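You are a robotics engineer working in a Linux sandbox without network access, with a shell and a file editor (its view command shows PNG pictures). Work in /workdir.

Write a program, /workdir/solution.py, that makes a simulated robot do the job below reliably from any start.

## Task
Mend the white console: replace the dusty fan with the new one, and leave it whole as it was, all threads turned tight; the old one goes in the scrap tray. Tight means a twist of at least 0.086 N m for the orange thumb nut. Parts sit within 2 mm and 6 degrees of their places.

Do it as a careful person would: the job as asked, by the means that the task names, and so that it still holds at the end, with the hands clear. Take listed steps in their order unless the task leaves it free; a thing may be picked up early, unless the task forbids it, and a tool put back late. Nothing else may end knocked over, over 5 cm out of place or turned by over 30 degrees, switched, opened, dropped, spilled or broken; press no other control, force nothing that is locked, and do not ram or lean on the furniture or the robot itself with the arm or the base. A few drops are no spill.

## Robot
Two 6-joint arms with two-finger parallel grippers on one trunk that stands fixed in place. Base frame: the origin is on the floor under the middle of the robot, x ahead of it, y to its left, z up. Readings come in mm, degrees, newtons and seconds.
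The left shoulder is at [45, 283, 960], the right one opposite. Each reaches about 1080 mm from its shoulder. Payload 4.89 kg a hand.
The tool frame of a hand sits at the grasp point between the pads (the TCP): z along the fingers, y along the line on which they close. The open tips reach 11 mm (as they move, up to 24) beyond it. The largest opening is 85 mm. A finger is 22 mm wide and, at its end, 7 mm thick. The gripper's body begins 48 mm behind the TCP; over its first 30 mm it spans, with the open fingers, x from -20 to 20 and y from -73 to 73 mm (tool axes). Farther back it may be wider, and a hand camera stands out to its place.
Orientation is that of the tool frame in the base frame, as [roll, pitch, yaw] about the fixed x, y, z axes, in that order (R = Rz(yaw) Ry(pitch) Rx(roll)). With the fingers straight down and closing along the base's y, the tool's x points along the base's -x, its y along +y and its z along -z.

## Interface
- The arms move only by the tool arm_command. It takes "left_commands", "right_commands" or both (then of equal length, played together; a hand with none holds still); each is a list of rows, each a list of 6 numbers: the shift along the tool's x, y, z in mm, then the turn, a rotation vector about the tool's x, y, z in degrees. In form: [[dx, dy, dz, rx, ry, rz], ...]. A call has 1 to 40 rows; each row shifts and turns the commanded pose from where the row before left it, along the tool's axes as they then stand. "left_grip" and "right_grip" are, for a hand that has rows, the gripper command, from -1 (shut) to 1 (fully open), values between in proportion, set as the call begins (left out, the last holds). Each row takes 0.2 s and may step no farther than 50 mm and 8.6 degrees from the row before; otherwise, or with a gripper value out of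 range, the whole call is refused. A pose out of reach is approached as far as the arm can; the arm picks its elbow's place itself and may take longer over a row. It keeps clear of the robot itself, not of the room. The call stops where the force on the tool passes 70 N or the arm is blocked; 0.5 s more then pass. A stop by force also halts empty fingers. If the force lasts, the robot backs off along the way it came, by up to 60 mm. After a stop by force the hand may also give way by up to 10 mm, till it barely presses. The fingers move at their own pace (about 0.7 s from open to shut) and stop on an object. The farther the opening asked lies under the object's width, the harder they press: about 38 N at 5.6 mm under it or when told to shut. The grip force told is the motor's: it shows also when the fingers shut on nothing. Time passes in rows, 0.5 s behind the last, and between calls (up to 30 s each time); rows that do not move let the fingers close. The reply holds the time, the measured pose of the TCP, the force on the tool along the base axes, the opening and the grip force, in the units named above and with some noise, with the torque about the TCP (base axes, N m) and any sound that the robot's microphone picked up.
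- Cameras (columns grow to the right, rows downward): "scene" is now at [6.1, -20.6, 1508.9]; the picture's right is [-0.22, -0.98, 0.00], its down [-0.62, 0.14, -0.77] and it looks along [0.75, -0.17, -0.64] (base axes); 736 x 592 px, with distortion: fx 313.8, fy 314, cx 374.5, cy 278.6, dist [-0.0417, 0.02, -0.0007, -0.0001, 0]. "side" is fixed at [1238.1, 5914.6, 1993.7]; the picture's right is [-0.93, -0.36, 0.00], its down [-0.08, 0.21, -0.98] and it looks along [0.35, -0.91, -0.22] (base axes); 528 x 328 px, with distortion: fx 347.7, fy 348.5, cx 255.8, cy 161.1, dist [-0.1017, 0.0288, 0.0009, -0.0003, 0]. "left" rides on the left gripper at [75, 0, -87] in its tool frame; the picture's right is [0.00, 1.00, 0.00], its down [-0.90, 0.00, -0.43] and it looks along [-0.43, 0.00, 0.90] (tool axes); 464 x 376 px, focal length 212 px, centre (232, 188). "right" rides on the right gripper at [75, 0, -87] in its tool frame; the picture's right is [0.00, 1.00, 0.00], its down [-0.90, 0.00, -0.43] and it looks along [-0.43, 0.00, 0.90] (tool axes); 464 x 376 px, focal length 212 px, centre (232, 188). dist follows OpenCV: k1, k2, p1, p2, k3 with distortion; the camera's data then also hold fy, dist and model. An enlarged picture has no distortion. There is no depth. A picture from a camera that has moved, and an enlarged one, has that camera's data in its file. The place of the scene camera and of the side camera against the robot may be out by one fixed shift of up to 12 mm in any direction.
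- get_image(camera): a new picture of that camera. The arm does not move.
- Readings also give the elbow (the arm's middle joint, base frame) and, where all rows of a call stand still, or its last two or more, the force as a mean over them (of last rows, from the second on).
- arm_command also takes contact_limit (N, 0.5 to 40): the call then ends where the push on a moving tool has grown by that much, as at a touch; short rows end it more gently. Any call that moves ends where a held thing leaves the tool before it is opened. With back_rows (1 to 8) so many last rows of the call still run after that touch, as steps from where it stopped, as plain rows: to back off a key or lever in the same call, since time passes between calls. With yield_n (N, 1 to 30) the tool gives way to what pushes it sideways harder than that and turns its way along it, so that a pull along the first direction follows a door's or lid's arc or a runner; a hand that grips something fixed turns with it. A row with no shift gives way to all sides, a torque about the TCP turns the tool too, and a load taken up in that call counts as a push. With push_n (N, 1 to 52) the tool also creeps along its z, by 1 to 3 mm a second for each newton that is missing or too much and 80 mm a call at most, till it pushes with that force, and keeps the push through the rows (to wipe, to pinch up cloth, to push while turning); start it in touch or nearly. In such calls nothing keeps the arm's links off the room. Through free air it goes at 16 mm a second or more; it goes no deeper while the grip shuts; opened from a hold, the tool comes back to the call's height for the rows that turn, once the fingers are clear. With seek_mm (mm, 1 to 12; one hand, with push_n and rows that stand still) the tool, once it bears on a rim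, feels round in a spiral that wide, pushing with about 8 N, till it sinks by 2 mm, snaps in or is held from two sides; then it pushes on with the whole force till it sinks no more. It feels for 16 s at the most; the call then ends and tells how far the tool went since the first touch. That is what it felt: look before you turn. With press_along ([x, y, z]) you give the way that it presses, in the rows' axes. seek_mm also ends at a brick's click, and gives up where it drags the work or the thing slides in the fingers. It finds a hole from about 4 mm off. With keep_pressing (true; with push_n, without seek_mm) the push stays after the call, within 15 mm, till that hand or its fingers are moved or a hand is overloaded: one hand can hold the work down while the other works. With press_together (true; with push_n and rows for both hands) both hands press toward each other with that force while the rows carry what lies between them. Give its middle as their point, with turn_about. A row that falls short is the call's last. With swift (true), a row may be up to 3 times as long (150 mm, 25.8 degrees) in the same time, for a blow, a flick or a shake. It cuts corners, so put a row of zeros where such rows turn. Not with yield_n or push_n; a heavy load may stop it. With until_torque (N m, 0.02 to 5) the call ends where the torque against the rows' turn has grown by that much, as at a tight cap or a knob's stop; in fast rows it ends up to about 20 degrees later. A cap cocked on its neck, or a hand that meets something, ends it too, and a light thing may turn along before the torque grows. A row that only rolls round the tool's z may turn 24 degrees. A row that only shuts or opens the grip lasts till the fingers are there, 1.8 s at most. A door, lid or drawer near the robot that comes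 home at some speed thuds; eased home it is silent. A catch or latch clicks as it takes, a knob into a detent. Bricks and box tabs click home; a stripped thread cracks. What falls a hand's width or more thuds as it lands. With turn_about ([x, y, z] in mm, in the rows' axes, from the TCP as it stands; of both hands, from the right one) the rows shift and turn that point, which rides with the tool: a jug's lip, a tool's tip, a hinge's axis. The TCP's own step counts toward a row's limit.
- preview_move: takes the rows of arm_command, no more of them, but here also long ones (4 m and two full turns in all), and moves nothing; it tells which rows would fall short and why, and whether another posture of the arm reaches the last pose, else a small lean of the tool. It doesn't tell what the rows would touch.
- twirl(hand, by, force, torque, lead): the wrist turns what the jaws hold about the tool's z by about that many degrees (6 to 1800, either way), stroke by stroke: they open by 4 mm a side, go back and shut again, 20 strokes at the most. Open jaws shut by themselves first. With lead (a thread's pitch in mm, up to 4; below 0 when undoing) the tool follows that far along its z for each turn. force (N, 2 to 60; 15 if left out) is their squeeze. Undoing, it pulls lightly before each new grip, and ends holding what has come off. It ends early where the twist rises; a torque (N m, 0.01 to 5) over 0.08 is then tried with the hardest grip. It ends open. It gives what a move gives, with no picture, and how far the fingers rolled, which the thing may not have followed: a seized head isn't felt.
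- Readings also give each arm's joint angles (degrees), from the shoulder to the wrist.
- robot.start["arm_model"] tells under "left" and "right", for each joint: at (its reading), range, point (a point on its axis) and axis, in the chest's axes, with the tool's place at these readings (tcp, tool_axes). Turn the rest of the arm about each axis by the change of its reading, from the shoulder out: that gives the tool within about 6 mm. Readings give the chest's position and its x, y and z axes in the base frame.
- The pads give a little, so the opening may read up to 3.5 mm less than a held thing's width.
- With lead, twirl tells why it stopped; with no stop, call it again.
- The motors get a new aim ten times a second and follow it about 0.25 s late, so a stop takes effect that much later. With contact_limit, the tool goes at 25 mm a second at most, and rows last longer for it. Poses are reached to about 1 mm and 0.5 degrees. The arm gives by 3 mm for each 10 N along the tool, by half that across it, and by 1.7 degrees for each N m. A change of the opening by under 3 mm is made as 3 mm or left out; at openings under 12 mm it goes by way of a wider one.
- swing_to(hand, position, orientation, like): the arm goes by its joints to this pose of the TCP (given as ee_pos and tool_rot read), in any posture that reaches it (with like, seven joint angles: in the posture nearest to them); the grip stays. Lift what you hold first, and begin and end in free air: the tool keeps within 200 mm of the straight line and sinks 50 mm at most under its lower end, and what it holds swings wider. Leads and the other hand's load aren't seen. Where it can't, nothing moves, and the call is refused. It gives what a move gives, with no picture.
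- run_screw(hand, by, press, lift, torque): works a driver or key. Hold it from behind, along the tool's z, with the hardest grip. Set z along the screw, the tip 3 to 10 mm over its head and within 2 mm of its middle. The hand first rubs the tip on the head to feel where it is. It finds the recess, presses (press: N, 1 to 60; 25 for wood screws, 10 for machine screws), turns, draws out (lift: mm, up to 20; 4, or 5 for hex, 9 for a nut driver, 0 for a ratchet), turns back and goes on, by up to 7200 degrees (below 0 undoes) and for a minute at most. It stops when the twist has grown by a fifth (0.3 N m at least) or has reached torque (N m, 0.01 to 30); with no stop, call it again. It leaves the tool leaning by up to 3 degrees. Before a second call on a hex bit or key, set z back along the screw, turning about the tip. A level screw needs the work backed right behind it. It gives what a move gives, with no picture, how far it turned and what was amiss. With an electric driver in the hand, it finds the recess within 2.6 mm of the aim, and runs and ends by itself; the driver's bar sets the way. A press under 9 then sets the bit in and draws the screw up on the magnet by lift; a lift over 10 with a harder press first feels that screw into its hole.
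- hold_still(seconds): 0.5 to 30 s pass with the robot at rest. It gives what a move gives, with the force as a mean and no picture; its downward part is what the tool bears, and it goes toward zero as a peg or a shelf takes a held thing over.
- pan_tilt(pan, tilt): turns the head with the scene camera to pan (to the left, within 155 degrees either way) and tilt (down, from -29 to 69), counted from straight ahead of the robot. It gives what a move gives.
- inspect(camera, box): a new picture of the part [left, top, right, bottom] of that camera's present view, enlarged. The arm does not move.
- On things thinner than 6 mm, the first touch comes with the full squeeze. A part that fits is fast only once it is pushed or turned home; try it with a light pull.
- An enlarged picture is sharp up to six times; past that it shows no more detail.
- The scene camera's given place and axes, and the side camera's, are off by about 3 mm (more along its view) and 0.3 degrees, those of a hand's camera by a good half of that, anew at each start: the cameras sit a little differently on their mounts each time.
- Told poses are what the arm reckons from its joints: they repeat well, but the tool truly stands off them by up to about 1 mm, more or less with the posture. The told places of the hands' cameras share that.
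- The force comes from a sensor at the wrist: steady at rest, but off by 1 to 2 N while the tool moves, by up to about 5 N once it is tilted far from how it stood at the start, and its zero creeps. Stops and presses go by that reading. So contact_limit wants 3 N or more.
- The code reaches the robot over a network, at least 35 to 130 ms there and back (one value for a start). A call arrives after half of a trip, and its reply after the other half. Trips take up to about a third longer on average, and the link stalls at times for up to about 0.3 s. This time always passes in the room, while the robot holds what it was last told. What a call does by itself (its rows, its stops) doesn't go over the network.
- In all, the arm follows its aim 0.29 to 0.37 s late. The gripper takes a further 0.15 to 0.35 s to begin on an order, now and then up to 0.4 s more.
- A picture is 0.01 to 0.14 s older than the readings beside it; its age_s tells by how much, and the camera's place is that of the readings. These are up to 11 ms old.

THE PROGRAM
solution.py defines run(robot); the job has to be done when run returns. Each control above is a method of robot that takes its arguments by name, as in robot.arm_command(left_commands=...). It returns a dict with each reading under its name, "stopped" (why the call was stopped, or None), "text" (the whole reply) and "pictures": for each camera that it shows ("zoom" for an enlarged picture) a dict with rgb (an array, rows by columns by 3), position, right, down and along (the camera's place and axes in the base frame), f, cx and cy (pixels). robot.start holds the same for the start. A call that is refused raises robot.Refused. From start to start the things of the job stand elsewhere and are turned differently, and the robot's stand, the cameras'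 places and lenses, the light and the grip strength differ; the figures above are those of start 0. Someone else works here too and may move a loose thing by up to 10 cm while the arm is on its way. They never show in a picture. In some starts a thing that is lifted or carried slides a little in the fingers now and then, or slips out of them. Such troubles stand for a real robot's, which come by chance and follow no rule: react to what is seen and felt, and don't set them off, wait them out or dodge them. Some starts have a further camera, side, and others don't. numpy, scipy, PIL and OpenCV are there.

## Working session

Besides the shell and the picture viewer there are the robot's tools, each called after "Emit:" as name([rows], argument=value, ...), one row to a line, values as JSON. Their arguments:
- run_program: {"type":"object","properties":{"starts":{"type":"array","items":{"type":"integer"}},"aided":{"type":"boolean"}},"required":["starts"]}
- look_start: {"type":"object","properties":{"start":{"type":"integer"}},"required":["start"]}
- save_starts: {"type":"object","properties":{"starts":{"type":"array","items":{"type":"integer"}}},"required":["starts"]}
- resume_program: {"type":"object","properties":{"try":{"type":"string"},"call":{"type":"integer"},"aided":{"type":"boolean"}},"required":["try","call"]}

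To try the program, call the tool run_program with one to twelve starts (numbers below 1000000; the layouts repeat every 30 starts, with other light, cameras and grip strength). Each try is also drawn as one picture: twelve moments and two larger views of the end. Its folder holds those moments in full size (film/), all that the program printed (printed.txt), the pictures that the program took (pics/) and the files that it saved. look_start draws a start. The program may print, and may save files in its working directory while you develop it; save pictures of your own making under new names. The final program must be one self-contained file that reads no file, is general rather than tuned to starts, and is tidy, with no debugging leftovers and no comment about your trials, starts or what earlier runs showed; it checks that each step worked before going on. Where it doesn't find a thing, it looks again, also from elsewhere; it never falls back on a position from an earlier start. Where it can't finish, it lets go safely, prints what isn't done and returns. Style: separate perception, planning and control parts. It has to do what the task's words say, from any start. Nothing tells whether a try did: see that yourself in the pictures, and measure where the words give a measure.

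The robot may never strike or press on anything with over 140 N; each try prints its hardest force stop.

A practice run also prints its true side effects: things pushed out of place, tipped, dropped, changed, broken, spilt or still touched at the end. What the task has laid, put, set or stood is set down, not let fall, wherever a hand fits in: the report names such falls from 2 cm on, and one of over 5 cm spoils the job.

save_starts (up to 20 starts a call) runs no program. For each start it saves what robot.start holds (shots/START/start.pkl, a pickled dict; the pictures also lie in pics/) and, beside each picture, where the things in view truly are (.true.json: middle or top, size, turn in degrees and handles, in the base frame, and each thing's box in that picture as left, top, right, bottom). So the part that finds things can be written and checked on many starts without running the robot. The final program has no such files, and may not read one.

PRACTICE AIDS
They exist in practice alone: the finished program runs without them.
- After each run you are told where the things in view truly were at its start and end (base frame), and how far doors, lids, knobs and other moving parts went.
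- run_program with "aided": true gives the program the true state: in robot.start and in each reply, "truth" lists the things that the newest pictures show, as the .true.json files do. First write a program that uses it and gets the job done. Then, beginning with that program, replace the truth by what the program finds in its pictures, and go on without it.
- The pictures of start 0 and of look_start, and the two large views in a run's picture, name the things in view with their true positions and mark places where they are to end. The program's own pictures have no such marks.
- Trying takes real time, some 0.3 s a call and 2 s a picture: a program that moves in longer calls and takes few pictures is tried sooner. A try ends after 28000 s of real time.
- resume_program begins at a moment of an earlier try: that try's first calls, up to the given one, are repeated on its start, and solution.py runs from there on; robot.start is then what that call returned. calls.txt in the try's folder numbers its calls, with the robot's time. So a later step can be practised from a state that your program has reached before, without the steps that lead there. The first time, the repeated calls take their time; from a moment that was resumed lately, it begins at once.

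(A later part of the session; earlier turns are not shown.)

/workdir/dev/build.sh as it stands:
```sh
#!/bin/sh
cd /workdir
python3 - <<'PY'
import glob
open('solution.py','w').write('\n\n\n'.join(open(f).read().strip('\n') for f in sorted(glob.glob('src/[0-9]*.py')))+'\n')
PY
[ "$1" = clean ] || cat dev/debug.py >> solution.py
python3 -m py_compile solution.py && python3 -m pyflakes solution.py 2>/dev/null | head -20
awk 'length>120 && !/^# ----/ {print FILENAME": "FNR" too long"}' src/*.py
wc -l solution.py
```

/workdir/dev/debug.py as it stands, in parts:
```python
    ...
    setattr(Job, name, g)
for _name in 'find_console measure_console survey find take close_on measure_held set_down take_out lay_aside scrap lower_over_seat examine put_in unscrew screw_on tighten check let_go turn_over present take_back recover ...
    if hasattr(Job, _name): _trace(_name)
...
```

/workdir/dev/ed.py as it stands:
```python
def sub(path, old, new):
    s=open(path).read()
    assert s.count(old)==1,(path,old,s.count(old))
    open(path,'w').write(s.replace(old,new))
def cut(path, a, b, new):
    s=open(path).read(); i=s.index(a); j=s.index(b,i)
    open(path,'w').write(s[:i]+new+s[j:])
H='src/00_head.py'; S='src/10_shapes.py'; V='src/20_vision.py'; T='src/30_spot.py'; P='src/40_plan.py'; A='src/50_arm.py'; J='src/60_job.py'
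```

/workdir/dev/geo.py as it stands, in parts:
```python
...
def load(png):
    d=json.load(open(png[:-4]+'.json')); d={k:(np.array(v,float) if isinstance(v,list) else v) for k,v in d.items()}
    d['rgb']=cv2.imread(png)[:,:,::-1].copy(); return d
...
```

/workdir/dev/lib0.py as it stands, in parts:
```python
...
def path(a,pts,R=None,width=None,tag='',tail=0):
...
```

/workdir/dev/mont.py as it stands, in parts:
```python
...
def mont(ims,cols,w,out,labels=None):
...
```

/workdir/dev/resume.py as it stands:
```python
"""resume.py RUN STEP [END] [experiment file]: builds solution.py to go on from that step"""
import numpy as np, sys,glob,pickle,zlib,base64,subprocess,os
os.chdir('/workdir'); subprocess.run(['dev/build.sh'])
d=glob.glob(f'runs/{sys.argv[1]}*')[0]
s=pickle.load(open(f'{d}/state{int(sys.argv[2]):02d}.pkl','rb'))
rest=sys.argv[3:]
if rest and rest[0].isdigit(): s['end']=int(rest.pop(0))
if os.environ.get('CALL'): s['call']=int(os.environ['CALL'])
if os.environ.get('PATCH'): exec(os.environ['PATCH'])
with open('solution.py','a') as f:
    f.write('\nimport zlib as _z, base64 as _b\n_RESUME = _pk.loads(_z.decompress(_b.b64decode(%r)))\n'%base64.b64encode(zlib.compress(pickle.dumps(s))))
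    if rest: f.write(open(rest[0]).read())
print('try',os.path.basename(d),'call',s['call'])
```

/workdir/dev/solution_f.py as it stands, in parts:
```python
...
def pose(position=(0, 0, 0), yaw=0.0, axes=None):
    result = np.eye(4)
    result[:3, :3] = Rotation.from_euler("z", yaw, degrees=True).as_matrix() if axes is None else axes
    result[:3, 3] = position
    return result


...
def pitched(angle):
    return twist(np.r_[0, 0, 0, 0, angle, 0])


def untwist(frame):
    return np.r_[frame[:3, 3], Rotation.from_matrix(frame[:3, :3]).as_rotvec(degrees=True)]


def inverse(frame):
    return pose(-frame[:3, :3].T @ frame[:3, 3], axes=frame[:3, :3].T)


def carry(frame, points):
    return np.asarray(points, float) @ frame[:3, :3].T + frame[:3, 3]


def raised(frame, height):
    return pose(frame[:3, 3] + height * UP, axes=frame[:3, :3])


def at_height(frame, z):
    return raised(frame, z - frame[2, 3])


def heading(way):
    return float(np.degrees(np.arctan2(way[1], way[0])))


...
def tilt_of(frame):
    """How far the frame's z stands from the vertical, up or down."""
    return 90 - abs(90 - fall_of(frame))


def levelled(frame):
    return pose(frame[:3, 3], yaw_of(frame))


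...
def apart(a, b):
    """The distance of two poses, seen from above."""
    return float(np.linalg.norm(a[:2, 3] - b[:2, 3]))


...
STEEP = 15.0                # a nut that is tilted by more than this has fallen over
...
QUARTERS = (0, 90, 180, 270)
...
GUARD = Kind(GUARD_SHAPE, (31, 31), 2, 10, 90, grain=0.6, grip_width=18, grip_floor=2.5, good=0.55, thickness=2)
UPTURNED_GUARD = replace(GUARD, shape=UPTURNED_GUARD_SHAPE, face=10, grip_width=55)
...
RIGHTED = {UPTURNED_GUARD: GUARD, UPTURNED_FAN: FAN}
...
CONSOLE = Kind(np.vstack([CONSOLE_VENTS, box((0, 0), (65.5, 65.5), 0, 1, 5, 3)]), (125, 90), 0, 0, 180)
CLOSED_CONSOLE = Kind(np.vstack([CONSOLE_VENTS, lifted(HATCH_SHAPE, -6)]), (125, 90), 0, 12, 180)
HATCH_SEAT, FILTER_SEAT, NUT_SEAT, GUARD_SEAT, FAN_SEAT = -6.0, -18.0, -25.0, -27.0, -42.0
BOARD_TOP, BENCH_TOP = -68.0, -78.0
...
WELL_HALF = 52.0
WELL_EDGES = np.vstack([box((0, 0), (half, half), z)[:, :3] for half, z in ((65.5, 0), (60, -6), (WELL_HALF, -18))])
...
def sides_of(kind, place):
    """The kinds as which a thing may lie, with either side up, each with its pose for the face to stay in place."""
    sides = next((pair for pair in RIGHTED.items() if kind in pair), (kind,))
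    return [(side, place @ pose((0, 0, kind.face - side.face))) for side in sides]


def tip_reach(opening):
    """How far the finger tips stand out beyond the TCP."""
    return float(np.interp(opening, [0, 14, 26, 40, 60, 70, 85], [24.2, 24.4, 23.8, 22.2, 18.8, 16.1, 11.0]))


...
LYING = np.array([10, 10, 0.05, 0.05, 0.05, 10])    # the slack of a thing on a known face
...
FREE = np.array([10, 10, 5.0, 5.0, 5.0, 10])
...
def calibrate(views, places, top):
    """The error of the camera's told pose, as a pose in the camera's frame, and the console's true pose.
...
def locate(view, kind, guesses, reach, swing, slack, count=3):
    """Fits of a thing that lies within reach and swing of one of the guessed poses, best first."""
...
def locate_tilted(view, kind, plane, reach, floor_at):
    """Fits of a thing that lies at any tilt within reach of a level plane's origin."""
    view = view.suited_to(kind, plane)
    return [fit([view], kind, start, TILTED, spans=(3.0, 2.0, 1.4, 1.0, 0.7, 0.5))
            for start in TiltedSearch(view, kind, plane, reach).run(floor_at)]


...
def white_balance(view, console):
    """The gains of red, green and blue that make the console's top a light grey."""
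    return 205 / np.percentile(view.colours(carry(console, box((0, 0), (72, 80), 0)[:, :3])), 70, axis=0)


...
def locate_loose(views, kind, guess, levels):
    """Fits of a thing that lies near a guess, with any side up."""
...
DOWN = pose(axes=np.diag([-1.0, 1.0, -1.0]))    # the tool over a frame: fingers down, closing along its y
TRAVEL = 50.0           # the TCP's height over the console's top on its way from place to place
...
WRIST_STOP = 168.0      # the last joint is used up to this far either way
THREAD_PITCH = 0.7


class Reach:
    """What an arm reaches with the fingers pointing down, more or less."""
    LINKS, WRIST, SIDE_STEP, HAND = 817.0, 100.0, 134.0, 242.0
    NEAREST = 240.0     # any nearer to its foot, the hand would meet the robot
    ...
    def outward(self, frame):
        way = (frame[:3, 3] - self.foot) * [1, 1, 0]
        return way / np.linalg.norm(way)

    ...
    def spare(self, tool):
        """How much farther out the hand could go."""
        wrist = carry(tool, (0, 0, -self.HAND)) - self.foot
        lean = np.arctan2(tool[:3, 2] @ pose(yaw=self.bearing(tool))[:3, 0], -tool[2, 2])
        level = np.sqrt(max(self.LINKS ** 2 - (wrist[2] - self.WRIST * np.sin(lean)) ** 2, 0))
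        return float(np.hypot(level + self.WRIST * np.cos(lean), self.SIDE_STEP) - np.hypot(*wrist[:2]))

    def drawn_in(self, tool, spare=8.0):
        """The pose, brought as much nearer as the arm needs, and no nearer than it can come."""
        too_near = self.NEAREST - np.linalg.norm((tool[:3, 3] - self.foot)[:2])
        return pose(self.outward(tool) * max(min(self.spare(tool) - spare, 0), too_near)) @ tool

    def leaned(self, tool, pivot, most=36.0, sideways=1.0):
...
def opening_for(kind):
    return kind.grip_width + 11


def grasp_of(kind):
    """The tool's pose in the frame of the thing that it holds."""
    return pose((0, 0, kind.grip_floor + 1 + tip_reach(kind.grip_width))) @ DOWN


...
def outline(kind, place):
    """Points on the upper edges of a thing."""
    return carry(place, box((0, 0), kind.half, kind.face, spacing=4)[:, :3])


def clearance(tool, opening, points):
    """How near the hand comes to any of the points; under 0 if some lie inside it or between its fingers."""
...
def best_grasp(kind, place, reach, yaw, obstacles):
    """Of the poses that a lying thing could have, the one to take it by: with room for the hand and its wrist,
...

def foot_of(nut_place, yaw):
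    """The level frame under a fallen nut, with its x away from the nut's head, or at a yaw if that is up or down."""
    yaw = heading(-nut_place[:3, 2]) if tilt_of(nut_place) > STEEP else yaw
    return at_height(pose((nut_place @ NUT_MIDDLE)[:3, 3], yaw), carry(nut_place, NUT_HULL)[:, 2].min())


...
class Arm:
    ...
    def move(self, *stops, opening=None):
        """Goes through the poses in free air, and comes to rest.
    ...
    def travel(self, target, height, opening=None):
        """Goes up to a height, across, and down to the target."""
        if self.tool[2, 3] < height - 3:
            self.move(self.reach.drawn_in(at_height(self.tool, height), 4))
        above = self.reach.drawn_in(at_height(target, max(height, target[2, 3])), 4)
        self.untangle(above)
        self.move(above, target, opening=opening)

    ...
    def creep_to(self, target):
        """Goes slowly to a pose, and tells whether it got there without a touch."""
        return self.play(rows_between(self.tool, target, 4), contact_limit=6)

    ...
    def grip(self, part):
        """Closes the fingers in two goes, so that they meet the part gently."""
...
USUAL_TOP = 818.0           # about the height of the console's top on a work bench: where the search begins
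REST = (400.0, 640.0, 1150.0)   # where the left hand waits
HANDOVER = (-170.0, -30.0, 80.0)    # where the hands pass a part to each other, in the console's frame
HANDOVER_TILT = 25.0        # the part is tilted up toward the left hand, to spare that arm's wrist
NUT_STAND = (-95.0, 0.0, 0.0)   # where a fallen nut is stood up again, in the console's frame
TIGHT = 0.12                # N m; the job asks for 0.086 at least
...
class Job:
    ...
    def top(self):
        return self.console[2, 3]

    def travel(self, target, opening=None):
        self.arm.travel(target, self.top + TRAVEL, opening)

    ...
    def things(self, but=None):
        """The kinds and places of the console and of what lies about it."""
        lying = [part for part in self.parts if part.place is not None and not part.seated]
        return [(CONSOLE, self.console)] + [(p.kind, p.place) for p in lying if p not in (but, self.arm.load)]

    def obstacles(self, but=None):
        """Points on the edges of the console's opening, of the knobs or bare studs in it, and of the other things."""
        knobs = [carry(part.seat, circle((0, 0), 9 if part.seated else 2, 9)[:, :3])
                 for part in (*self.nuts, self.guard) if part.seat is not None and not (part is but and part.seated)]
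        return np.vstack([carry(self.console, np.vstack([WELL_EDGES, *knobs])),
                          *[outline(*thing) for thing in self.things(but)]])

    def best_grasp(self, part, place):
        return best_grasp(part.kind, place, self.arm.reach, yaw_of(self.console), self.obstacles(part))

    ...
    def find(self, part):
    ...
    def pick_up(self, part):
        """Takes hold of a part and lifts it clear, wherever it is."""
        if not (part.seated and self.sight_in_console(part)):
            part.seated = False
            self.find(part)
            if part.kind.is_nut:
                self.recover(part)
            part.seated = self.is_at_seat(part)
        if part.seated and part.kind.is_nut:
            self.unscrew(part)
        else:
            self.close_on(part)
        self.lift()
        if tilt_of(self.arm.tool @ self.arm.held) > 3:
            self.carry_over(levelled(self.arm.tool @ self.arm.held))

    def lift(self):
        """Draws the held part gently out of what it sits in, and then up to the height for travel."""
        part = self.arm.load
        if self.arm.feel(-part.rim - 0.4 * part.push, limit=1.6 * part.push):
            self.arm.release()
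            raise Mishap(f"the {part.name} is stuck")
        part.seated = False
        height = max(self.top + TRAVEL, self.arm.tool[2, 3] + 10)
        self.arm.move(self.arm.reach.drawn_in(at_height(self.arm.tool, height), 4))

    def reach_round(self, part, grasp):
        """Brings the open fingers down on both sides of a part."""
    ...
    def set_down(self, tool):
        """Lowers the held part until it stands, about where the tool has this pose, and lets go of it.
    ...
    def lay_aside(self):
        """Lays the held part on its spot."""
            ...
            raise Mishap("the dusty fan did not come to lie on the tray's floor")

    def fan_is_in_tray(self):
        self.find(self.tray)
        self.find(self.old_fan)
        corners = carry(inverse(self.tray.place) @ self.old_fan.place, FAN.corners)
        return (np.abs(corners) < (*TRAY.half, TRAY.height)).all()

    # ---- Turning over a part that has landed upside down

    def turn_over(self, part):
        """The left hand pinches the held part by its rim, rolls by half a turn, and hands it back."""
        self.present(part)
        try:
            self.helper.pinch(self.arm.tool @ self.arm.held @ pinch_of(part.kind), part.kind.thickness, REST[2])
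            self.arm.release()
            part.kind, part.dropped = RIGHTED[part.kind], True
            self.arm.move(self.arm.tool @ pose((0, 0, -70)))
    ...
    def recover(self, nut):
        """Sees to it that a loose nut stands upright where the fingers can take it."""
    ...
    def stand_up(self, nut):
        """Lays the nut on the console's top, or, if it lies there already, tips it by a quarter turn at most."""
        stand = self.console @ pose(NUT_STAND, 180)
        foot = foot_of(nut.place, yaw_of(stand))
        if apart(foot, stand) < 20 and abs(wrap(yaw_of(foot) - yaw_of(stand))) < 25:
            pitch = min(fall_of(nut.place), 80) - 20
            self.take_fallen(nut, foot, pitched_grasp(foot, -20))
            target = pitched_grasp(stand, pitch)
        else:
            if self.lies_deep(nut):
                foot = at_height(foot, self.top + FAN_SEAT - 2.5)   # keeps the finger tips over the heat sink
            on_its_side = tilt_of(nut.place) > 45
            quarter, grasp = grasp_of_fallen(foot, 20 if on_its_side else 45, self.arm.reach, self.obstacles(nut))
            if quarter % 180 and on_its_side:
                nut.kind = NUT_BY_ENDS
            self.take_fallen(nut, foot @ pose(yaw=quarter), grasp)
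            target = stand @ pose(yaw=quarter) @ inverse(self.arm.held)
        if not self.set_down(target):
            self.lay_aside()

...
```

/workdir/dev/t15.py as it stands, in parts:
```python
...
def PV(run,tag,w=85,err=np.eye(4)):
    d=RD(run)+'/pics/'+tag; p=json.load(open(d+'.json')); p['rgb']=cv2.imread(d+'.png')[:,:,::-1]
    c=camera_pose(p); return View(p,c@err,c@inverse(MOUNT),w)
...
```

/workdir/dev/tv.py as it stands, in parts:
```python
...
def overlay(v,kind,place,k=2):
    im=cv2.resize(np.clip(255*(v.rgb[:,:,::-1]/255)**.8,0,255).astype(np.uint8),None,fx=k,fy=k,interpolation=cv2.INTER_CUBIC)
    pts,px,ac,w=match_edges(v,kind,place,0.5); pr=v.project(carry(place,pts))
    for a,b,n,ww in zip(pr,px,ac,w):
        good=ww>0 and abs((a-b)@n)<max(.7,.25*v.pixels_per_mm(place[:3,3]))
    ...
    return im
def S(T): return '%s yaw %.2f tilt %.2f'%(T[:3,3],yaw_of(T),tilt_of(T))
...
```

```bash
cd /workdir && sed -n 100,215p src/20_vision.py; sed -n 270,383p src/20_vision.py
```

```text
        stride = max(1, len(steps) // 100)
        seen = self.shows(points[::stride, ::stride]).astype(np.uint8)
        seen = cv2.erode(cv2.resize(seen, points.shape[:2], interpolation=cv2.INTER_NEAREST), np.ones((3, 3)))
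        return self.sample(self.project(points)), seen > 0


def thinned(shape, count):
    return shape[np.unique(np.linspace(0, len(shape) - 1, count).astype(int))]


def edge_likeness(image, seen, kind):
    """How much (up to 1) each pixel looks like an edge, without and with a sign, for normals in 16 directions."""
    image = cv2.GaussianBlur(16 * np.sqrt(image), (0, 0), 0.8)
    dx, dy = cv2.Sobel(image, cv2.CV_32F, 1, 0) / 8, cv2.Sobel(image, cv2.CV_32F, 0, 1) / 8
    channel = np.array(kind.channel, np.float32)
    gx, gy = dx @ channel, dy @ channel
    xx, xy, yy = (dx * dx).mean(-1), (dx * dy).mean(-1), (dy * dy).mean(-1)
    angle = np.arange(16, dtype=np.float32)[:, None, None] * np.pi / 8
    c, s = np.cos(angle), np.sin(angle)
    likeness = np.stack([(c * c * xx + 2 * c * s * xy + s * s * yy) / (xx + yy + 4),
                         np.maximum((c * gx + s * gy) / np.sqrt(gx * gx + gy * gy + 4), 0)])
    return np.where(seen, likeness * likeness * likeness, np.float32(0.2))


def direction_index(x, y, sign):
    return (np.rint(np.arctan2(y, x) * (8 / np.pi)).astype(int) + 8 * (sign < 0)) % 16


def squareness(eye, positions, normals):
    """1 for faces that are turned well toward the eye, down to 0 for those seen edge-on, which fit any line."""
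    rays = eye - positions
    return np.clip(2.8 * (rays * normals).sum(-1) / np.linalg.norm(rays, axis=-1), 0, 1)


def search(view, kind, plane, reach, yaws, count=3):
    """The poses on a plane, within reach of its origin, at which the picture's edges run most like the kind's."""
    shape = thinned(kind.shape[np.abs(kind.shape[:, 2] - kind.face) < 2], 160)
    grain = max(kind.grain, reach / 200)
    rim = int(np.linalg.norm(shape[:, :2], axis=1).max() / grain) + 2
    likeness = edge_likeness(*view.from_above(plane @ pose((0, 0, kind.face)), reach + rim * grain, grain), kind)
    size = likeness.shape[-1] - 2 * rim
    best, best_yaw = np.full((size, size), -1.0, np.float32), np.zeros((size, size))
    for yaw in yaws:
        score = np.zeros((size, size), np.float32)
        x, y, _, nx, ny, _, sign, _ = spun(shape, yaw).T
        columns, rows = rim + np.rint(np.array([x, y]) / grain).astype(int)
        for signed, index, row, column in zip(np.abs(sign).astype(int), direction_index(nx, ny, sign), rows, columns):
            score += likeness[signed, index, row:row + size, column:column + size]
        best_yaw[score > best] = yaw
        best = np.maximum(best, score)
    found = []
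    for _ in range(count):
        row, column = np.unravel_index(best.argmax(), best.shape)
        if best[row, column] < 0:
            break
        x, y = (np.array([column, row]) - (size - 1) / 2) * grain
        found.append(plane @ pose((x, y, 0), best_yaw[row, column]))
        cv2.circle(best, (int(column), int(row)), int(4 / grain), -1.0, -1)
    return found


class TiltedSearch:
    """A search for a thing that may have come to rest at any tilt, round the origin of a level plane.

    Many poses are tried at random and the best ones are improved step by step, at first on smeared edges.
    """

    def __init__(self, view, kind, plane, reach):
        self.kind, self.plane, self.reach, self.grain = kind, plane, reach, 1.5 * kind.grain
        self.shape = thinned(kind.shape[kind.shape[:, 7] <= 0], 48).astype(np.float32)
        self.eye = carry(inverse(plane), view.camera[:3, 3]).astype(np.float32)
        self.sharp = edge_likeness(*view.from_above(plane, reach + 1.5 * kind.radius, self.grain), kind)
        self.random = np.random.default_rng(0)

    def smeared(self, span):
        kernel = np.ones((2 * round(span / self.grain) + 1,) * 2)
        return np.array([[cv2.GaussianBlur(cv2.dilate(layer, kernel), (3, 3), 0.6) for layer in layers]
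                         for layers in self.sharp])

    def scores(self, likeness, positions, axes):
        rows = axes.astype(np.float32).transpose(1, 0, 2)
        x, y, z = rows @ self.shape[:, :3].T + (positions - self.eye).T[..., None].astype(np.float32)
        dx, dy, dz = rows @ np.cross(UP, self.shape[:, 3:6]).T.astype(np.float32)
        last, sign = likeness.shape[-1] - 1, self.shape[:, 6]
        column, row = (np.clip((eye - ray / z * self.eye[2]) / self.grain + last / 2 + 0.5, 0, last).astype(int)
                       for eye, ray in zip(self.eye, (x, y)))
        index = direction_index(y * dz - dy * z, dx * z - x * dz, sign)
        scores = likeness[np.abs(sign).astype(int), index, row, column].mean(-1)
        return scores * squareness(self.eye, positions, axes[..., 2])

    def best(self, likeness, positions, axes):
        """The score, the position and the axes of the best of the poses."""
        scores = self.scores(likeness, positions, axes)
        return scores.max(), positions[scores.argmax()], axes[scores.argmax()]

    def run(self, floor_at):
        """The likeliest poses. floor_at gives the lowest and the highest level on which the thing may stand."""
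        span, size = self.kind.radius / 14, 3000
        lean = self.random.uniform(-50, 50, (size, 3)) * [1, 1, 0]
        axes = (Rotation.from_rotvec(lean, degrees=True)
                * Rotation.from_rotvec(np.outer(self.random.uniform(-np.pi, np.pi, size), UP))).as_matrix()
        depth = -(axes[:, 2] @ self.kind.corners.T).min(1)
        likeness, leads = self.smeared(span), []
        for cell in product(np.arange(-self.reach, self.reach + 1, 2.5 * span), repeat=2):
            low, high = np.array(floor_at(self.plane @ pose((*cell, 0)))) - self.plane[2, 3]
            positions = self.random.uniform((-span, -span, low), (span, span, high), (size, 3)) + (*cell, 0)
            leads.append(self.best(likeness, positions + np.outer(depth, UP), axes))
        for step, kept in zip(span * np.array([0.7, 0.5, 0.35, 0.25, 0.15, 0.1]), (120, 80, 60, 40, 30, 20)):
            likeness = self.smeared(step)
            shifts = self.random.normal(0, step, (size // 3, 3)) * [1, 1, 2]
            spread = step / self.kind.radius * np.array([3, 3, 1])
            turns = Rotation.from_rotvec(self.random.normal(0, spread, shifts.shape)).as_matrix()
            leads = [self.best(likeness, position + shifts, axes @ turns)
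                     for _, position, axes in sorted(leads, key=lambda lead: -lead[0])[:kept]]
        leads.sort(key=lambda lead: -lead[0])
        return [self.plane @ pose(position, axes=axes) for _, position, axes in leads]
                 for view, (points, pixels, across, _) in zip(views, matches)]
    return np.concatenate(residuals), np.concatenate([match[3] for match in matches])


@dataclass
class Fit:
    kind: Kind
    place: np.ndarray
    quality: float      # the share of the points in sight that lie on an edge
    seen: float         # the share of the points that are in sight

    @property
    def merit(self):
        return self.quality * min(1.0, self.seen / 0.25)


LYING = np.array([10, 10, 0.05, 0.05, 0.05, 10])    # the slack of a thing on a known face
UPRIGHT = np.array([10, 10, 5.0, 0.05, 0.05, 10])
FREE = np.array([10, 10, 5.0, 5.0, 5.0, 10])
TILTED = np.array([10, 10, 8.0, 15.0, 15.0, 10])
HELD = np.array([10, 10, 3.0, 0.3, 3.0, 10])        # between the pads it can tilt about its y alone


def fit(views, kind, guess, slack, spans=(2.0, 1.4, 1.0, 0.7, 0.5)):
    """Draws a guessed pose onto the edges in the pictures."""
    state, scale = np.zeros(6), views[0].pixels_per_mm(guess[:3, 3])
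    for span in spans:
        matches = [match_edges(view, kind, guess @ twist(state), span) for view in views]
        noise = 0.25 + 0.3 * (span - spans[-1]) * scale
        state = solve(lambda s: edge_misfit(views, matches, guess @ twist(s)), state, slack, noise)
    place = guess @ twist(state)
    residual, weights = edge_misfit(views, matches, place)
    quality = (np.minimum(2 * weights, 1) * (np.abs(residual) < max(0.7, 0.25 * scale))).sum() / max(len(weights), 1)
    quality *= squareness(views[0].camera[:3, 3], place[:3, 3], place[:3, 2])
    return Fit(kind, place, float(quality), len(weights) / len(views) / len(kind.shape))


def calibrate(views, places, top):
    """The error of the camera's told pose, as a pose in the camera's frame, and the console's true pose.

    The views show the closed console at different turns of the wrist, places are its poses as each view
    has them, and top is the height of its top as felt by the fingers.
    """
    told = [view.camera for view in views]
    console = at_height(levelled(places[0]), top)
    slack = np.array([3, 3, 3, 0.25, 0.25, 0.25, 10, 10, 0.02, 0.1, 0.1, 5])

    def placed(state):
        for view, camera in zip(views, told):
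            view.camera = camera @ twist(state[:6])
        return console @ twist(state[6:])

    matches = [match_edges(view, CLOSED_CONSOLE, place, 0.6) for view, place in zip(views, places)]
    state = np.zeros(12)
    for noise in (10.0, 3.0, 1.0, 0.25):
        state = solve(lambda s: edge_misfit(views, matches, placed(s)), state, slack, noise, rounds=5)
    return twist(state[:6]), placed(state)


def locate(view, kind, guesses, reach, swing, slack, count=3):
    """Fits of a thing that lies within reach and swing of one of the guessed poses, best first."""
    view = view.suited_to(kind, guesses[0])
    step = min(np.degrees(2 * max(kind.grain, reach / 150) / kind.radius), 8.0)
    steps = int(min(swing, kind.period / 2) / step + 0.5)
    fits = [fit([view], kind, start, slack) for guess in guesses
            for start in search(view, kind, guess, reach, np.arange(-steps, steps + 1) * step, count)]
    return sorted(fits, key=lambda f: -f.merit)


def locate_tilted(view, kind, plane, reach, floor_at):
    """Fits of a thing that lies at any tilt within reach of a level plane's origin."""
    view = view.suited_to(kind, plane)
    return [fit([view], kind, start, TILTED, spans=(3.0, 2.0, 1.4, 1.0, 0.7, 0.5))
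            for start in TiltedSearch(view, kind, plane, reach).run(floor_at)]


def poses_near(kind, guess, levels):
    """Poses that a loose thing may have if it seems to lie at a guess: flat on one of the levels, or tilted."""
    poses = [at_height(levelled(guess), level) for level in levels if abs(level - guess[2, 3]) < 15] + [guess]
    if not kind.is_nut:
        poses += [guess @ twist(np.r_[0, 0, 0, 12 * np.cos(way), 12 * np.sin(way), 0])
                  for way in np.arange(6) * np.pi / 3]
    if kind.period == 180:
        poses += [guess @ pose(yaw=90)]     # the outline is square, or nearly
    return poses


def fit_in_both(views, kind, lead):
    """The fit of a thing in two pictures from different places, if they agree on it, as a list of one or none."""
    views = [view.suited_to(kind, lead) for view in views]
    if kind.is_nut:     # a nut is too small for its size in one picture to tell its height
        lead = fit(views, kind, lead, UPRIGHT).place
    first, last = (fit([view], kind, lead, LYING if kind.is_nut else TILTED) for view in views)
    gap = np.linalg.norm((first.place - last.place)[:3, 3])
    return [Fit(kind, last.place, (first.merit + last.merit) / 2 - 0.03 * gap, seen=1.0)] if gap < 4 else []


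def locate_in_both(views, kind, guess, levels):
    """Fits of a thing that lies about at a guess, on which two pictures from different places agree, best first."""
    swing, slack = (0, LYING) if kind.is_nut else (10, TILTED)
    guesses = poses_near(kind, guess, levels)
    leads = [found.place for view in views for found in locate(view, kind, guesses, 14, swing, slack, count=2)[:8]]
    return sorted((found for lead in leads for found in fit_in_both(views, kind, lead)), key=lambda f: -f.merit)


def locate_held(view, kind, guess):
    """The fit of a thing between the pads, where it may have slid down or tilted since the guess, or None."""
    def strayed(found):
        return np.abs(untwist(inverse(guess) @ found.place)).sum()

    slid = [guess @ twist(np.r_[0, 0, -drop, 0, tilt, 0]) for drop in (0, 3, 6) for tilt in (0, -6, 6)]
    fits = [found for found in locate(view, kind, slid, 10, 6, HELD, count=2)
            if found.merit >= kind.good and abs((inverse(view.tool) @ found.place)[1, 3]) < 1.2]
    return max(fits, key=lambda found: found.merit - 0.006 * strayed(found), default=None)
```

```bash
cd /workdir && cat > dev/t19.py <<'E'
import sys; __name__='x'
exec(open('dev/t15.py').read())
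run='069_start119'
v=PV(run,'226_right'); print(S(v.tool@DOWN))
con=pose((781,-110,818),-45)
fs=locate(PV(run,'226_right'),CONSOLE,[con],8,1,LYING,count=5); con=fs[0].place; print(S(con),fs[0].merit)
lv=818+np.array([-78,-68,-64,-27,-17,0.])
def floor_at(place):
    u, v = np.abs(carry(inverse(con), place[:3, 3])[:2])
    if max(u, v) < WELL_HALF: return 818 + FAN_SEAT, 818
    if u < CONSOLE.half[0] and v < CONSOLE.half[1]: return 818 + FILTER_SEAT, 818
    return 818 + BENCH_TOP, 818 + BOARD_TOP + 8
for t in ('259_right','281_right','304_right','326_right','349_right'):
    v=PV(run,t)
    for k in (GUARD,UPTURNED_GUARD):
        fs=sorted(locate_tilted(v,k,at_height(levelled(v.tool),788),120,floor_at),key=lambda f:-f.merit)
        print(t,k.face,[ '%s n%s %.2f'%(S(inverse(con)@f.place),(inverse(con)@f.place)[:3,2],f.merit) for f in fs[:2]])
    g=fs[0].place
vs=[PV(run,t) for t in ('381_zoom','383_zoom')]
print([S(inverse(con)@v.tool@DOWN) for v in vs])
fs=sorted(locate_loose(vs,UPTURNED_GUARD,g,lv),key=lambda f:-f.merit)
for f in fs[:4]: print(f.kind.face,S(inverse(con)@f.place),(inverse(con)@f.place)[:3,2],f.merit)
pickle.dump((con,fs[0].place),open('dev/g119.pkl','wb'))
mont([overlay(v,fs[0].kind,fs[0].place) for v in vs],2,800,'dev/t.png')
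E
python3 dev/t19.py
```

```text
[ 781.07 -107.93  868.09] yaw -44.68 tilt 0.07
[ 781.69 -109.39  817.89] yaw -44.88 tilt 0.07 0.9435665914221218
259_right 2 ['[-20.39  -4.85  18.24] yaw -176.43 tilt 5.26 n[0.07 0.06 1.  ] 0.51', '[-11.86 -37.9   -7.33] yaw 3.23 tilt 47.34 n[ 0.23 -0.7   0.68] 0.50']
259_right 10 ['[-18.8  -41.22  11.9 ] yaw 178.39 tilt 64.25 n[-0.44  0.78  0.43] 0.55', '[ -7.34 -42.04 -16.55] yaw -4.75 tilt 53.54 n[-0.32  0.74  0.59] 0.55']
281_right 2 ['[ -7.14 -36.2  -22.08] yaw -179.55 tilt 62.30 n[-0.05  0.88  0.46] 0.58', '[ -6.02 -35.55  -6.77] yaw -86.13 tilt 54.73 n[-0.04 -0.82  0.58] 0.53']
281_right 10 ['[ -9.15 -27.12  -8.53] yaw -99.64 tilt 58.78 n[ 0.02 -0.85  0.52] 0.56', '[ -7.74 -27.69  -2.64] yaw -82.05 tilt 53.02 n[-0.13 -0.79  0.6 ] 0.55']
304_right 2 ['[-26.1  -35.41   3.92] yaw -2.28 tilt 48.89 n[ 0.08 -0.75  0.66] 0.52', '[-26.3  -36.81   2.2 ] yaw 3.18 tilt 56.55 n[ 0.12 -0.83  0.55] 0.50']
304_right 10 ['[-21.99 -27.3   -8.04] yaw -4.81 tilt 51.38 n[-0.   -0.78  0.62] 0.56', '[-18.55 -41.95  -2.72] yaw -141.56 tilt 76.12 n[-0.52  0.82  0.24] 0.55']
326_right 2 ['[ -8.94 -34.53 -27.67] yaw -7.94 tilt 37.47 n[-0.25  0.55  0.79] 0.55', '[-17.29 -42.13   7.  ] yaw -130.11 tilt 51.01 n[-0.37  0.68  0.63] 0.54']
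326_right 10 ['[-10.99 -30.06 -17.12] yaw -76.57 tilt 62.16 n[-0.1  -0.88  0.47] 0.57', '[-13.86 -31.3  -17.18] yaw 10.14 tilt 62.83 n[ 0.34 -0.82  0.46] 0.56']
349_right 2 ['[ -7.23 -32.33 -17.14] yaw -78.64 tilt 50.62 n[-0.02 -0.77  0.63] 0.49', '[-18.35 -23.92   6.74] yaw -5.27 tilt 51.91 n[-0.11 -0.78  0.62] 0.46']
349_right 10 ['[ -8.18 -28.07 -28.23] yaw -3.33 tilt 52.68 n[-0.11 -0.79  0.61] 0.50', '[-16.58 -18.97   3.18] yaw -179.58 tilt 51.81 n[-0.04 -0.78  0.62] 0.49']
['[  -9.7  -176.13   80.67] yaw -89.63 tilt 30.37', '[ -9.14 -88.25  79.91] yaw -89.59 tilt 29.68']
10 [ -9.65 -28.38 -26.64] yaw -0.00 tilt 52.25 [-0.   -0.79  0.61] 0.6152876005647997
10 [ -9.65 -28.39 -26.61] yaw 0.01 tilt 52.23 [-0.   -0.79  0.61] 0.6137325157541547
10 [ -9.65 -28.38 -26.63] yaw 0.01 tilt 52.22 [-0.   -0.79  0.61] 0.613668886690023
10 [ -9.65 -28.38 -26.63] yaw 0.01 tilt 52.22 [-0.   -0.79  0.61] 0.6130324765288886
```

```bash
cd /workdir && cat > dev/e1.py <<'E'
exec(open('dev/ed.py').read())
sub(P,'''THREAD_PITCH = 0.7

''','''THREAD_PITCH = 0.7
REST = (400.0, 640.0, 1150.0)       # where the left hand waits
SHOULDER = pose((190.0, 318.0, 0))  # the left shoulder then stands out to here, at the height of the right hand
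SHOULDER_ROOM = 172.0

''')
sub(J,'''REST = (400.0, 640.0, 1150.0)   # where the left hand waits
''','')
sub(P,'''        """The pose, brought as much nearer as the arm needs, and no nearer than it can come."""
        too_near = self.NEAREST - np.linalg.norm((tool[:3, 3] - self.foot)[:2])
        return pose(self.outward(tool) * max(min(self.spare(tool) - spare, 0), too_near)) @ tool
''','''        """The pose, brought as much nearer as the arm needs, and no nearer to the robot than it can come."""
        too_near = self.NEAREST - np.linalg.norm((tool[:3, 3] - self.foot)[:2])
        tool = pose(self.outward(tool) * max(min(self.spare(tool) - spare, 0), too_near)) @ tool
        return pose((tool - SHOULDER)[:3, 3] * [1, 1, 0] * max(SHOULDER_ROOM / apart(tool, SHOULDER) - 1, 0)) @ tool
''')
sub(P,'''def foot_of(nut_place, yaw):''','''def grasp_of_leaning(kind, place):
    """Of the poses that a leaning thing could have, the one with its x uphill, and the tool's pose to take it
    from above, by the two sides of its raised end."""
    place = max((place @ pose(yaw=turn) for turn in QUARTERS), key=lambda option: option[2, 0])
    end = place @ pose((kind.half[0] - 6, 0, kind.face - kind.thickness / 2))
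    return place, end @ pitched(heading(place[2, [2, 0]])) @ pose((0, 0, tip_reach(kind.grip_width) - 7)) @ DOWN


def foot_of(nut_place, yaw):''')
sub(S,'''    sides = next((pair for pair in RIGHTED.items() if kind in pair), (kind,))
    return [(side, place @ pose((0, 0, kind.face - side.face))) for side in sides]
''','''    sides = next((pair for pair in RIGHTED.items() if any(side.shape is kind.shape for side in pair)), (kind,))
    return [(side, place @ pose((0, 0, kind.face - side.face))) for side in sides]


def by_its_outside(kind):
    return replace(kind, grip_width=2 * kind.half[1])
''')
sub(J,'''NUT_STAND = (-95.0, 0.0, 0.0)   # where a fallen nut is stood up again, in the console's frame''',
'''STAND = pose((-95, 0, 0), 180)  # where a fallen part is set right again, in the console's frame''')
sub(J,'''        stand = self.console @ pose(NUT_STAND, 180)
''','''        stand = self.console @ STAND
''')
sub(J,'''    def obstacles(self, but=None):
        """Points on the edges of the console's opening, of the knobs or bare studs in it, and of the other things."""
''','''    def walls(self, but=None):
        """Points on the edges of the console's opening and of the other things."""
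        return np.vstack([carry(self.console, WELL_EDGES), *[outline(*thing) for thing in self.things(but)]])

    def obstacles(self, but=None):
        """Points on the walls, and on the knobs or bare studs in the console."""
''')
sub(J,'''        return np.vstack([carry(self.console, np.vstack([WELL_EDGES, *knobs])),
                          *[outline(*thing) for thing in self.things(but)]])
''','''        return np.vstack([self.walls(but), *[carry(self.console, knob) for knob in knobs]])
''')
sub(J,'''                self.recover(part)
            part.seated''','''                self.recover(part)
            elif self.is_wedged(part):
                self.hoist(part)
                self.find(part)
            part.seated''')
sub(J,'''    # ---- Turning over a part that has landed upside down
''','''    # ---- Freeing a fan or a guard that has come to lean in a gap

    def is_wedged(self, part):
        """Tells whether a part leans so that the hand has no room for the usual hold, but more from above."""
        if not part.kind.thickness or tilt_of(part.place) < STEEP:
            return False
        walls, wide = self.walls(part), by_its_outside(part.kind)
        usual = clearance(self.best_grasp(part, part.place) @ grasp_of(part.kind), opening_for(part.kind), walls)
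        return usual < min(clearance(grasp_of_leaning(wide, part.place)[1], opening_for(wide), walls), -2)

    def hoist(self, part):
        """Draws a part out by its raised end, and lays it flat on the console's top."""
        part.kind = by_its_outside(part.kind)
        part.place, grasp = grasp_of_leaning(part.kind, part.place)
        self.reach_round(part, grasp)
        self.arm.grip(part)
        self.arm.creep_to(pose(15 * part.place[:3, 0]) @ self.arm.tool)
        self.lift(2 * TRAVEL)
        if not self.set_down(raised(self.console @ STAND @ inverse(self.arm.held), 8)):
            self.lay_aside()

    # ---- Turning over a part that has landed upside down
''')
sub(J,'''    def lift(self):
        """Draws the held part gently out of what it sits in, and then up to the height for travel."""''','''    def lift(self, height=TRAVEL):
        """Draws the held part gently out of what it sits in, and then up to a height over the console's top."""''')
sub(J,'''        height = max(self.top + TRAVEL, self.arm.tool[2, 3] + 10)
        self.arm.move(''','''        height = max(self.top + height, self.arm.tool[2, 3] + 10)
        self.arm.move(''')
E
python3 dev/e1.py && dev/build.sh clean; grep -n "inspect\|get_image" runs/069_start119/calls.txt | sed -n 68,92p; ls runs/069_start119/pics | grep png | sed -n 72,96p | tr '\n' ' '; ls runs/069_start119/pics | grep png | head -12
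```

```text
1909 solution.py
287:287 638.9 s inspect
289:289 640.5 s inspect
292:292 649.1 s inspect
294:294 650.7 s inspect
297:297 659.5 s inspect
299:299 661.0 s inspect
302:302 669.9 s get_image
304:304 679.2 s inspect
306:306 680.8 s inspect
311:311 694.9 s inspect
313:313 696.6 s inspect
318:318 710.7 s inspect
320:320 712.3 s inspect
325:325 726.4 s inspect
327:327 728.1 s inspect
332:332 742.1 s inspect
334:334 743.8 s inspect
333_zoom.png 335_zoom.png 339_zoom.png 341_zoom.png 344_zoom.png 346_zoom.png 349_right.png 351_zoom.png 353_zoom.png 359_zoom.png 361_zoom.png 366_zoom.png 368_zoom.png 374_zoom.png 376_zoom.png 381_zoom.png 383_zoom.png 000_left.png
000_right.png
000_scene.png
000_side.png
005_right.png
014_right.png
018_right.png
020_right.png
023_right.png
025_right.png
028_right.png
039_zoom.png
```

```bash
cd /workdir && sed -n 196,222p runs/069_start119/calls.txt; cat > dev/mk119.py <<'E'
import sys,zlib,base64,subprocess; __name__='x'
exec(open('dev/t15.py').read())
run='069_start119'
con,g=pickle.load(open('dev/g119.pkl','rb'))
vs=[PV(run,t) for t in ('018_right','020_right')]
print([S(inverse(con)@v.tool@DOWN) for v in vs])
places=[locate(v,CLOSED_CONSOLE,[raised(con,h) for h in (-4,-2,0,2,4)],12,4,FREE,count=2)[0].place for v in vs]
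err,con=calibrate(vs,places,817.8); print(untwist(err),S(con))
bal=white_balance(PV(run,'014_right'),con); print(bal)
s=pickle.load(open('runs/061_start113/state10.pkl','rb')) if os.path.exists('runs/061_start113/state10.pkl') else None
print(s and (s['step'],s['kinds'],[(p['seated'],p['dropped']) for p in s['parts']]))
s['console']=con; s['spots']={}; s['arm'].update(camera_error=err,balance=bal)
for i,p in enumerate(s['parts']):
    if i in (0,1,3,5,6,7): p['place']=None; p['seated']=False
s['parts'][2].update(place=con@pose((-9,-20,20)),dropped=True,seated=False)
s['parts'][4].update(place=con@s['parts'][4]['seat'],seated=True)
s['parts'][5]['seat']=pose((-25,-25,NUT_SEAT)); s['parts'][6]['seat']=pose((25,25,NUT_SEAT))
s['load']=None; s['step']=9
os.makedirs('runs/x119',exist_ok=True); pickle.dump(s,open('runs/x119/state09.pkl','wb'))
E
ls runs/061_start113/state*; python3 dev/mk119.py
```

```text
196 420.9 s arm_command
197 422.6 s arm_command
198 423.9 s arm_command
199 425.9 s arm_command
200 427.2 s arm_command
201 429.7 s arm_command
202 431.2 s arm_command
203 433.0 s arm_command
204 433.1 s get_image
205 443.2 s arm_command
206 443.3 s inspect
207 444.8 s arm_command
208 444.9 s inspect
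209 451.0 s arm_command
210 453.2 s arm_command
211 454.9 s arm_command
212 456.2 s arm_command
213 457.6 s arm_command
214 459.6 s arm_command
215 460.9 s arm_command
216 462.4 s arm_command
217 464.1 s arm_command
218 464.2 s get_image
219 473.8 s arm_command
220 473.9 s inspect
221 475.5 s arm_command
222 475.6 s inspect
runs/061_start113/state00.pkl
runs/061_start113/state01.pkl
runs/061_start113/state02.pkl
runs/061_start113/state03.pkl
runs/061_start113/state04.pkl
runs/061_start113/state05.pkl
runs/061_start113/state06.pkl
runs/061_start113/state07.pkl
runs/061_start113/state08.pkl
runs/061_start113/state09.pkl
runs/061_start113/state10.pkl
runs/061_start113/state11.pkl
runs/061_start113/state12.pkl
runs/061_start113/state13.pkl
runs/061_start113/state14.pkl
['[-1.13  1.63 62.18] yaw 0.26 tilt 0.26', '[-131.11    1.36  161.12] yaw 0.28 tilt 0.15']
[ 0.03  0.1  -0.25 -0.04 -0.15  0.05] [ 781.57 -110.14  817.8 ] yaw -44.97 tilt 0.06
[0.97 1.02 1.08]
(10, ['HATCH', 'FILTER', 'GUARD', 'FAN', 'FAN', 'NUT', 'NUT', 'TRAY'], [(False, False), (False, False), (True, False), (False, False), (True, False), (False, False), (False, False), (False, False)])
```

```bash
cd /workdir && sed -i "s/('018_right','020_right')/('014_right','018_right')/; s/white_balance(PV(run,'014_right')/white_balance(PV(run,'005_right')/" dev/mk119.py && python3 dev/mk119.py && sed -i "s/recover dig_out stand_up'/recover dig_out stand_up hoist'/" dev/debug.py && CALL=217 python3 dev/resume.py x119 9 10
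```

```text
['[-1.31  1.36 62.15] yaw 179.80 tilt 0.14', '[-1.13  1.63 62.18] yaw 0.26 tilt 0.26']
[ 0.27 -0.38 -0.66  0.03  0.01  0.  ] [ 781.52 -109.04  817.8 ] yaw -44.85 tilt 0.08
[0.95 1.   1.07]
(10, ['HATCH', 'FILTER', 'GUARD', 'FAN', 'FAN', 'NUT', 'NUT', 'TRAY'], [(False, False), (False, False), (True, False), (False, False), (True, False), (False, False), (False, False), (False, False)])
2035 solution.py
try x119 call 217
```

Emit:
resume_program(try="069_start119", call=217, aided=true)

```text
start 119: the program ran to its end; ended at 781 s after 160 calls; force stops 0; side effects: none; picture: runs/071_start119/film.png
truly, at the start (base frame, mm): new fan middle [585.0, -8.0, 757.0], turned 140.0 degrees; fan hatch middle [781.0, -110.0, 821.0], turned -45.0 degrees; scrap top [697.0, 110.0, 754.0], turned -45.0 degrees; yellow small plug middle [604.0, 252.0, 749.0], turned 135.0 degrees; blue flat plug middle [583.0, 285.0, 749.0], turned 135.0 degrees; purple small plug middle [549.0, 304.0, 749.0], turned 135.0 degrees; red flat plug middle [528.0, 337.0, 749.0], turned 135.0 degrees; scrap tray middle [697.0, 110.0, 762.0], turned -45.0 degrees; white console middle [781.0, -110.0, 784.0], turned -45.0 degrees; green small plug middle [494.0, 357.0, 749.0], turned 135.0 degrees; yellow lead middle [704.0, 352.0, 747.0]; purple lead middle [648.0, 404.0, 747.0]; blue lead middle [684.0, 386.0, 747.0]; lead mat middle [653.0, 408.0, 742.0], turned -45.0 degrees; console work board middle [803.0, -88.0, 749.0], turned -45.0 degrees; red lead middle [629.0, 438.0, 747.0]
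truly, at the end (base frame, mm): new fan middle [782.0, -109.0, 783.0], turned 135.0 degrees; fan guard middle [781.0, -108.0, 796.0], turned -135.0 degrees; dust filter middle [416.0, 130.0, 747.0], turned -45.0 degrees; orange thumb nut middle [518.0, 34.0, 755.0], turned -67.0 degrees; orange thumb nut middle [555.0, 78.0, 755.0], turned -71.0 degrees; fan hatch middle [937.0, -315.0, 759.0], turned -45.0 degrees; dusty fan middle [696.0, 111.0, 761.0], turned -45.0 degrees; scrap top [697.0, 110.0, 754.0], turned -45.0 degrees; white console middle [781.0, -109.0, 784.0], turned -45.0 degrees; console work board middle [803.0, -88.0, 749.0], turned -45.0 degrees; scrap tray middle [697.0, 110.0, 762.0], turned -45.0 degrees; console leaflet middle [1079.0, 75.0, 873.0], turned -53.0 degrees
The new fan is in, the console is closed, and the dusty fan lies in the scrap tray.
time 781.3 calls 377 views 47
```

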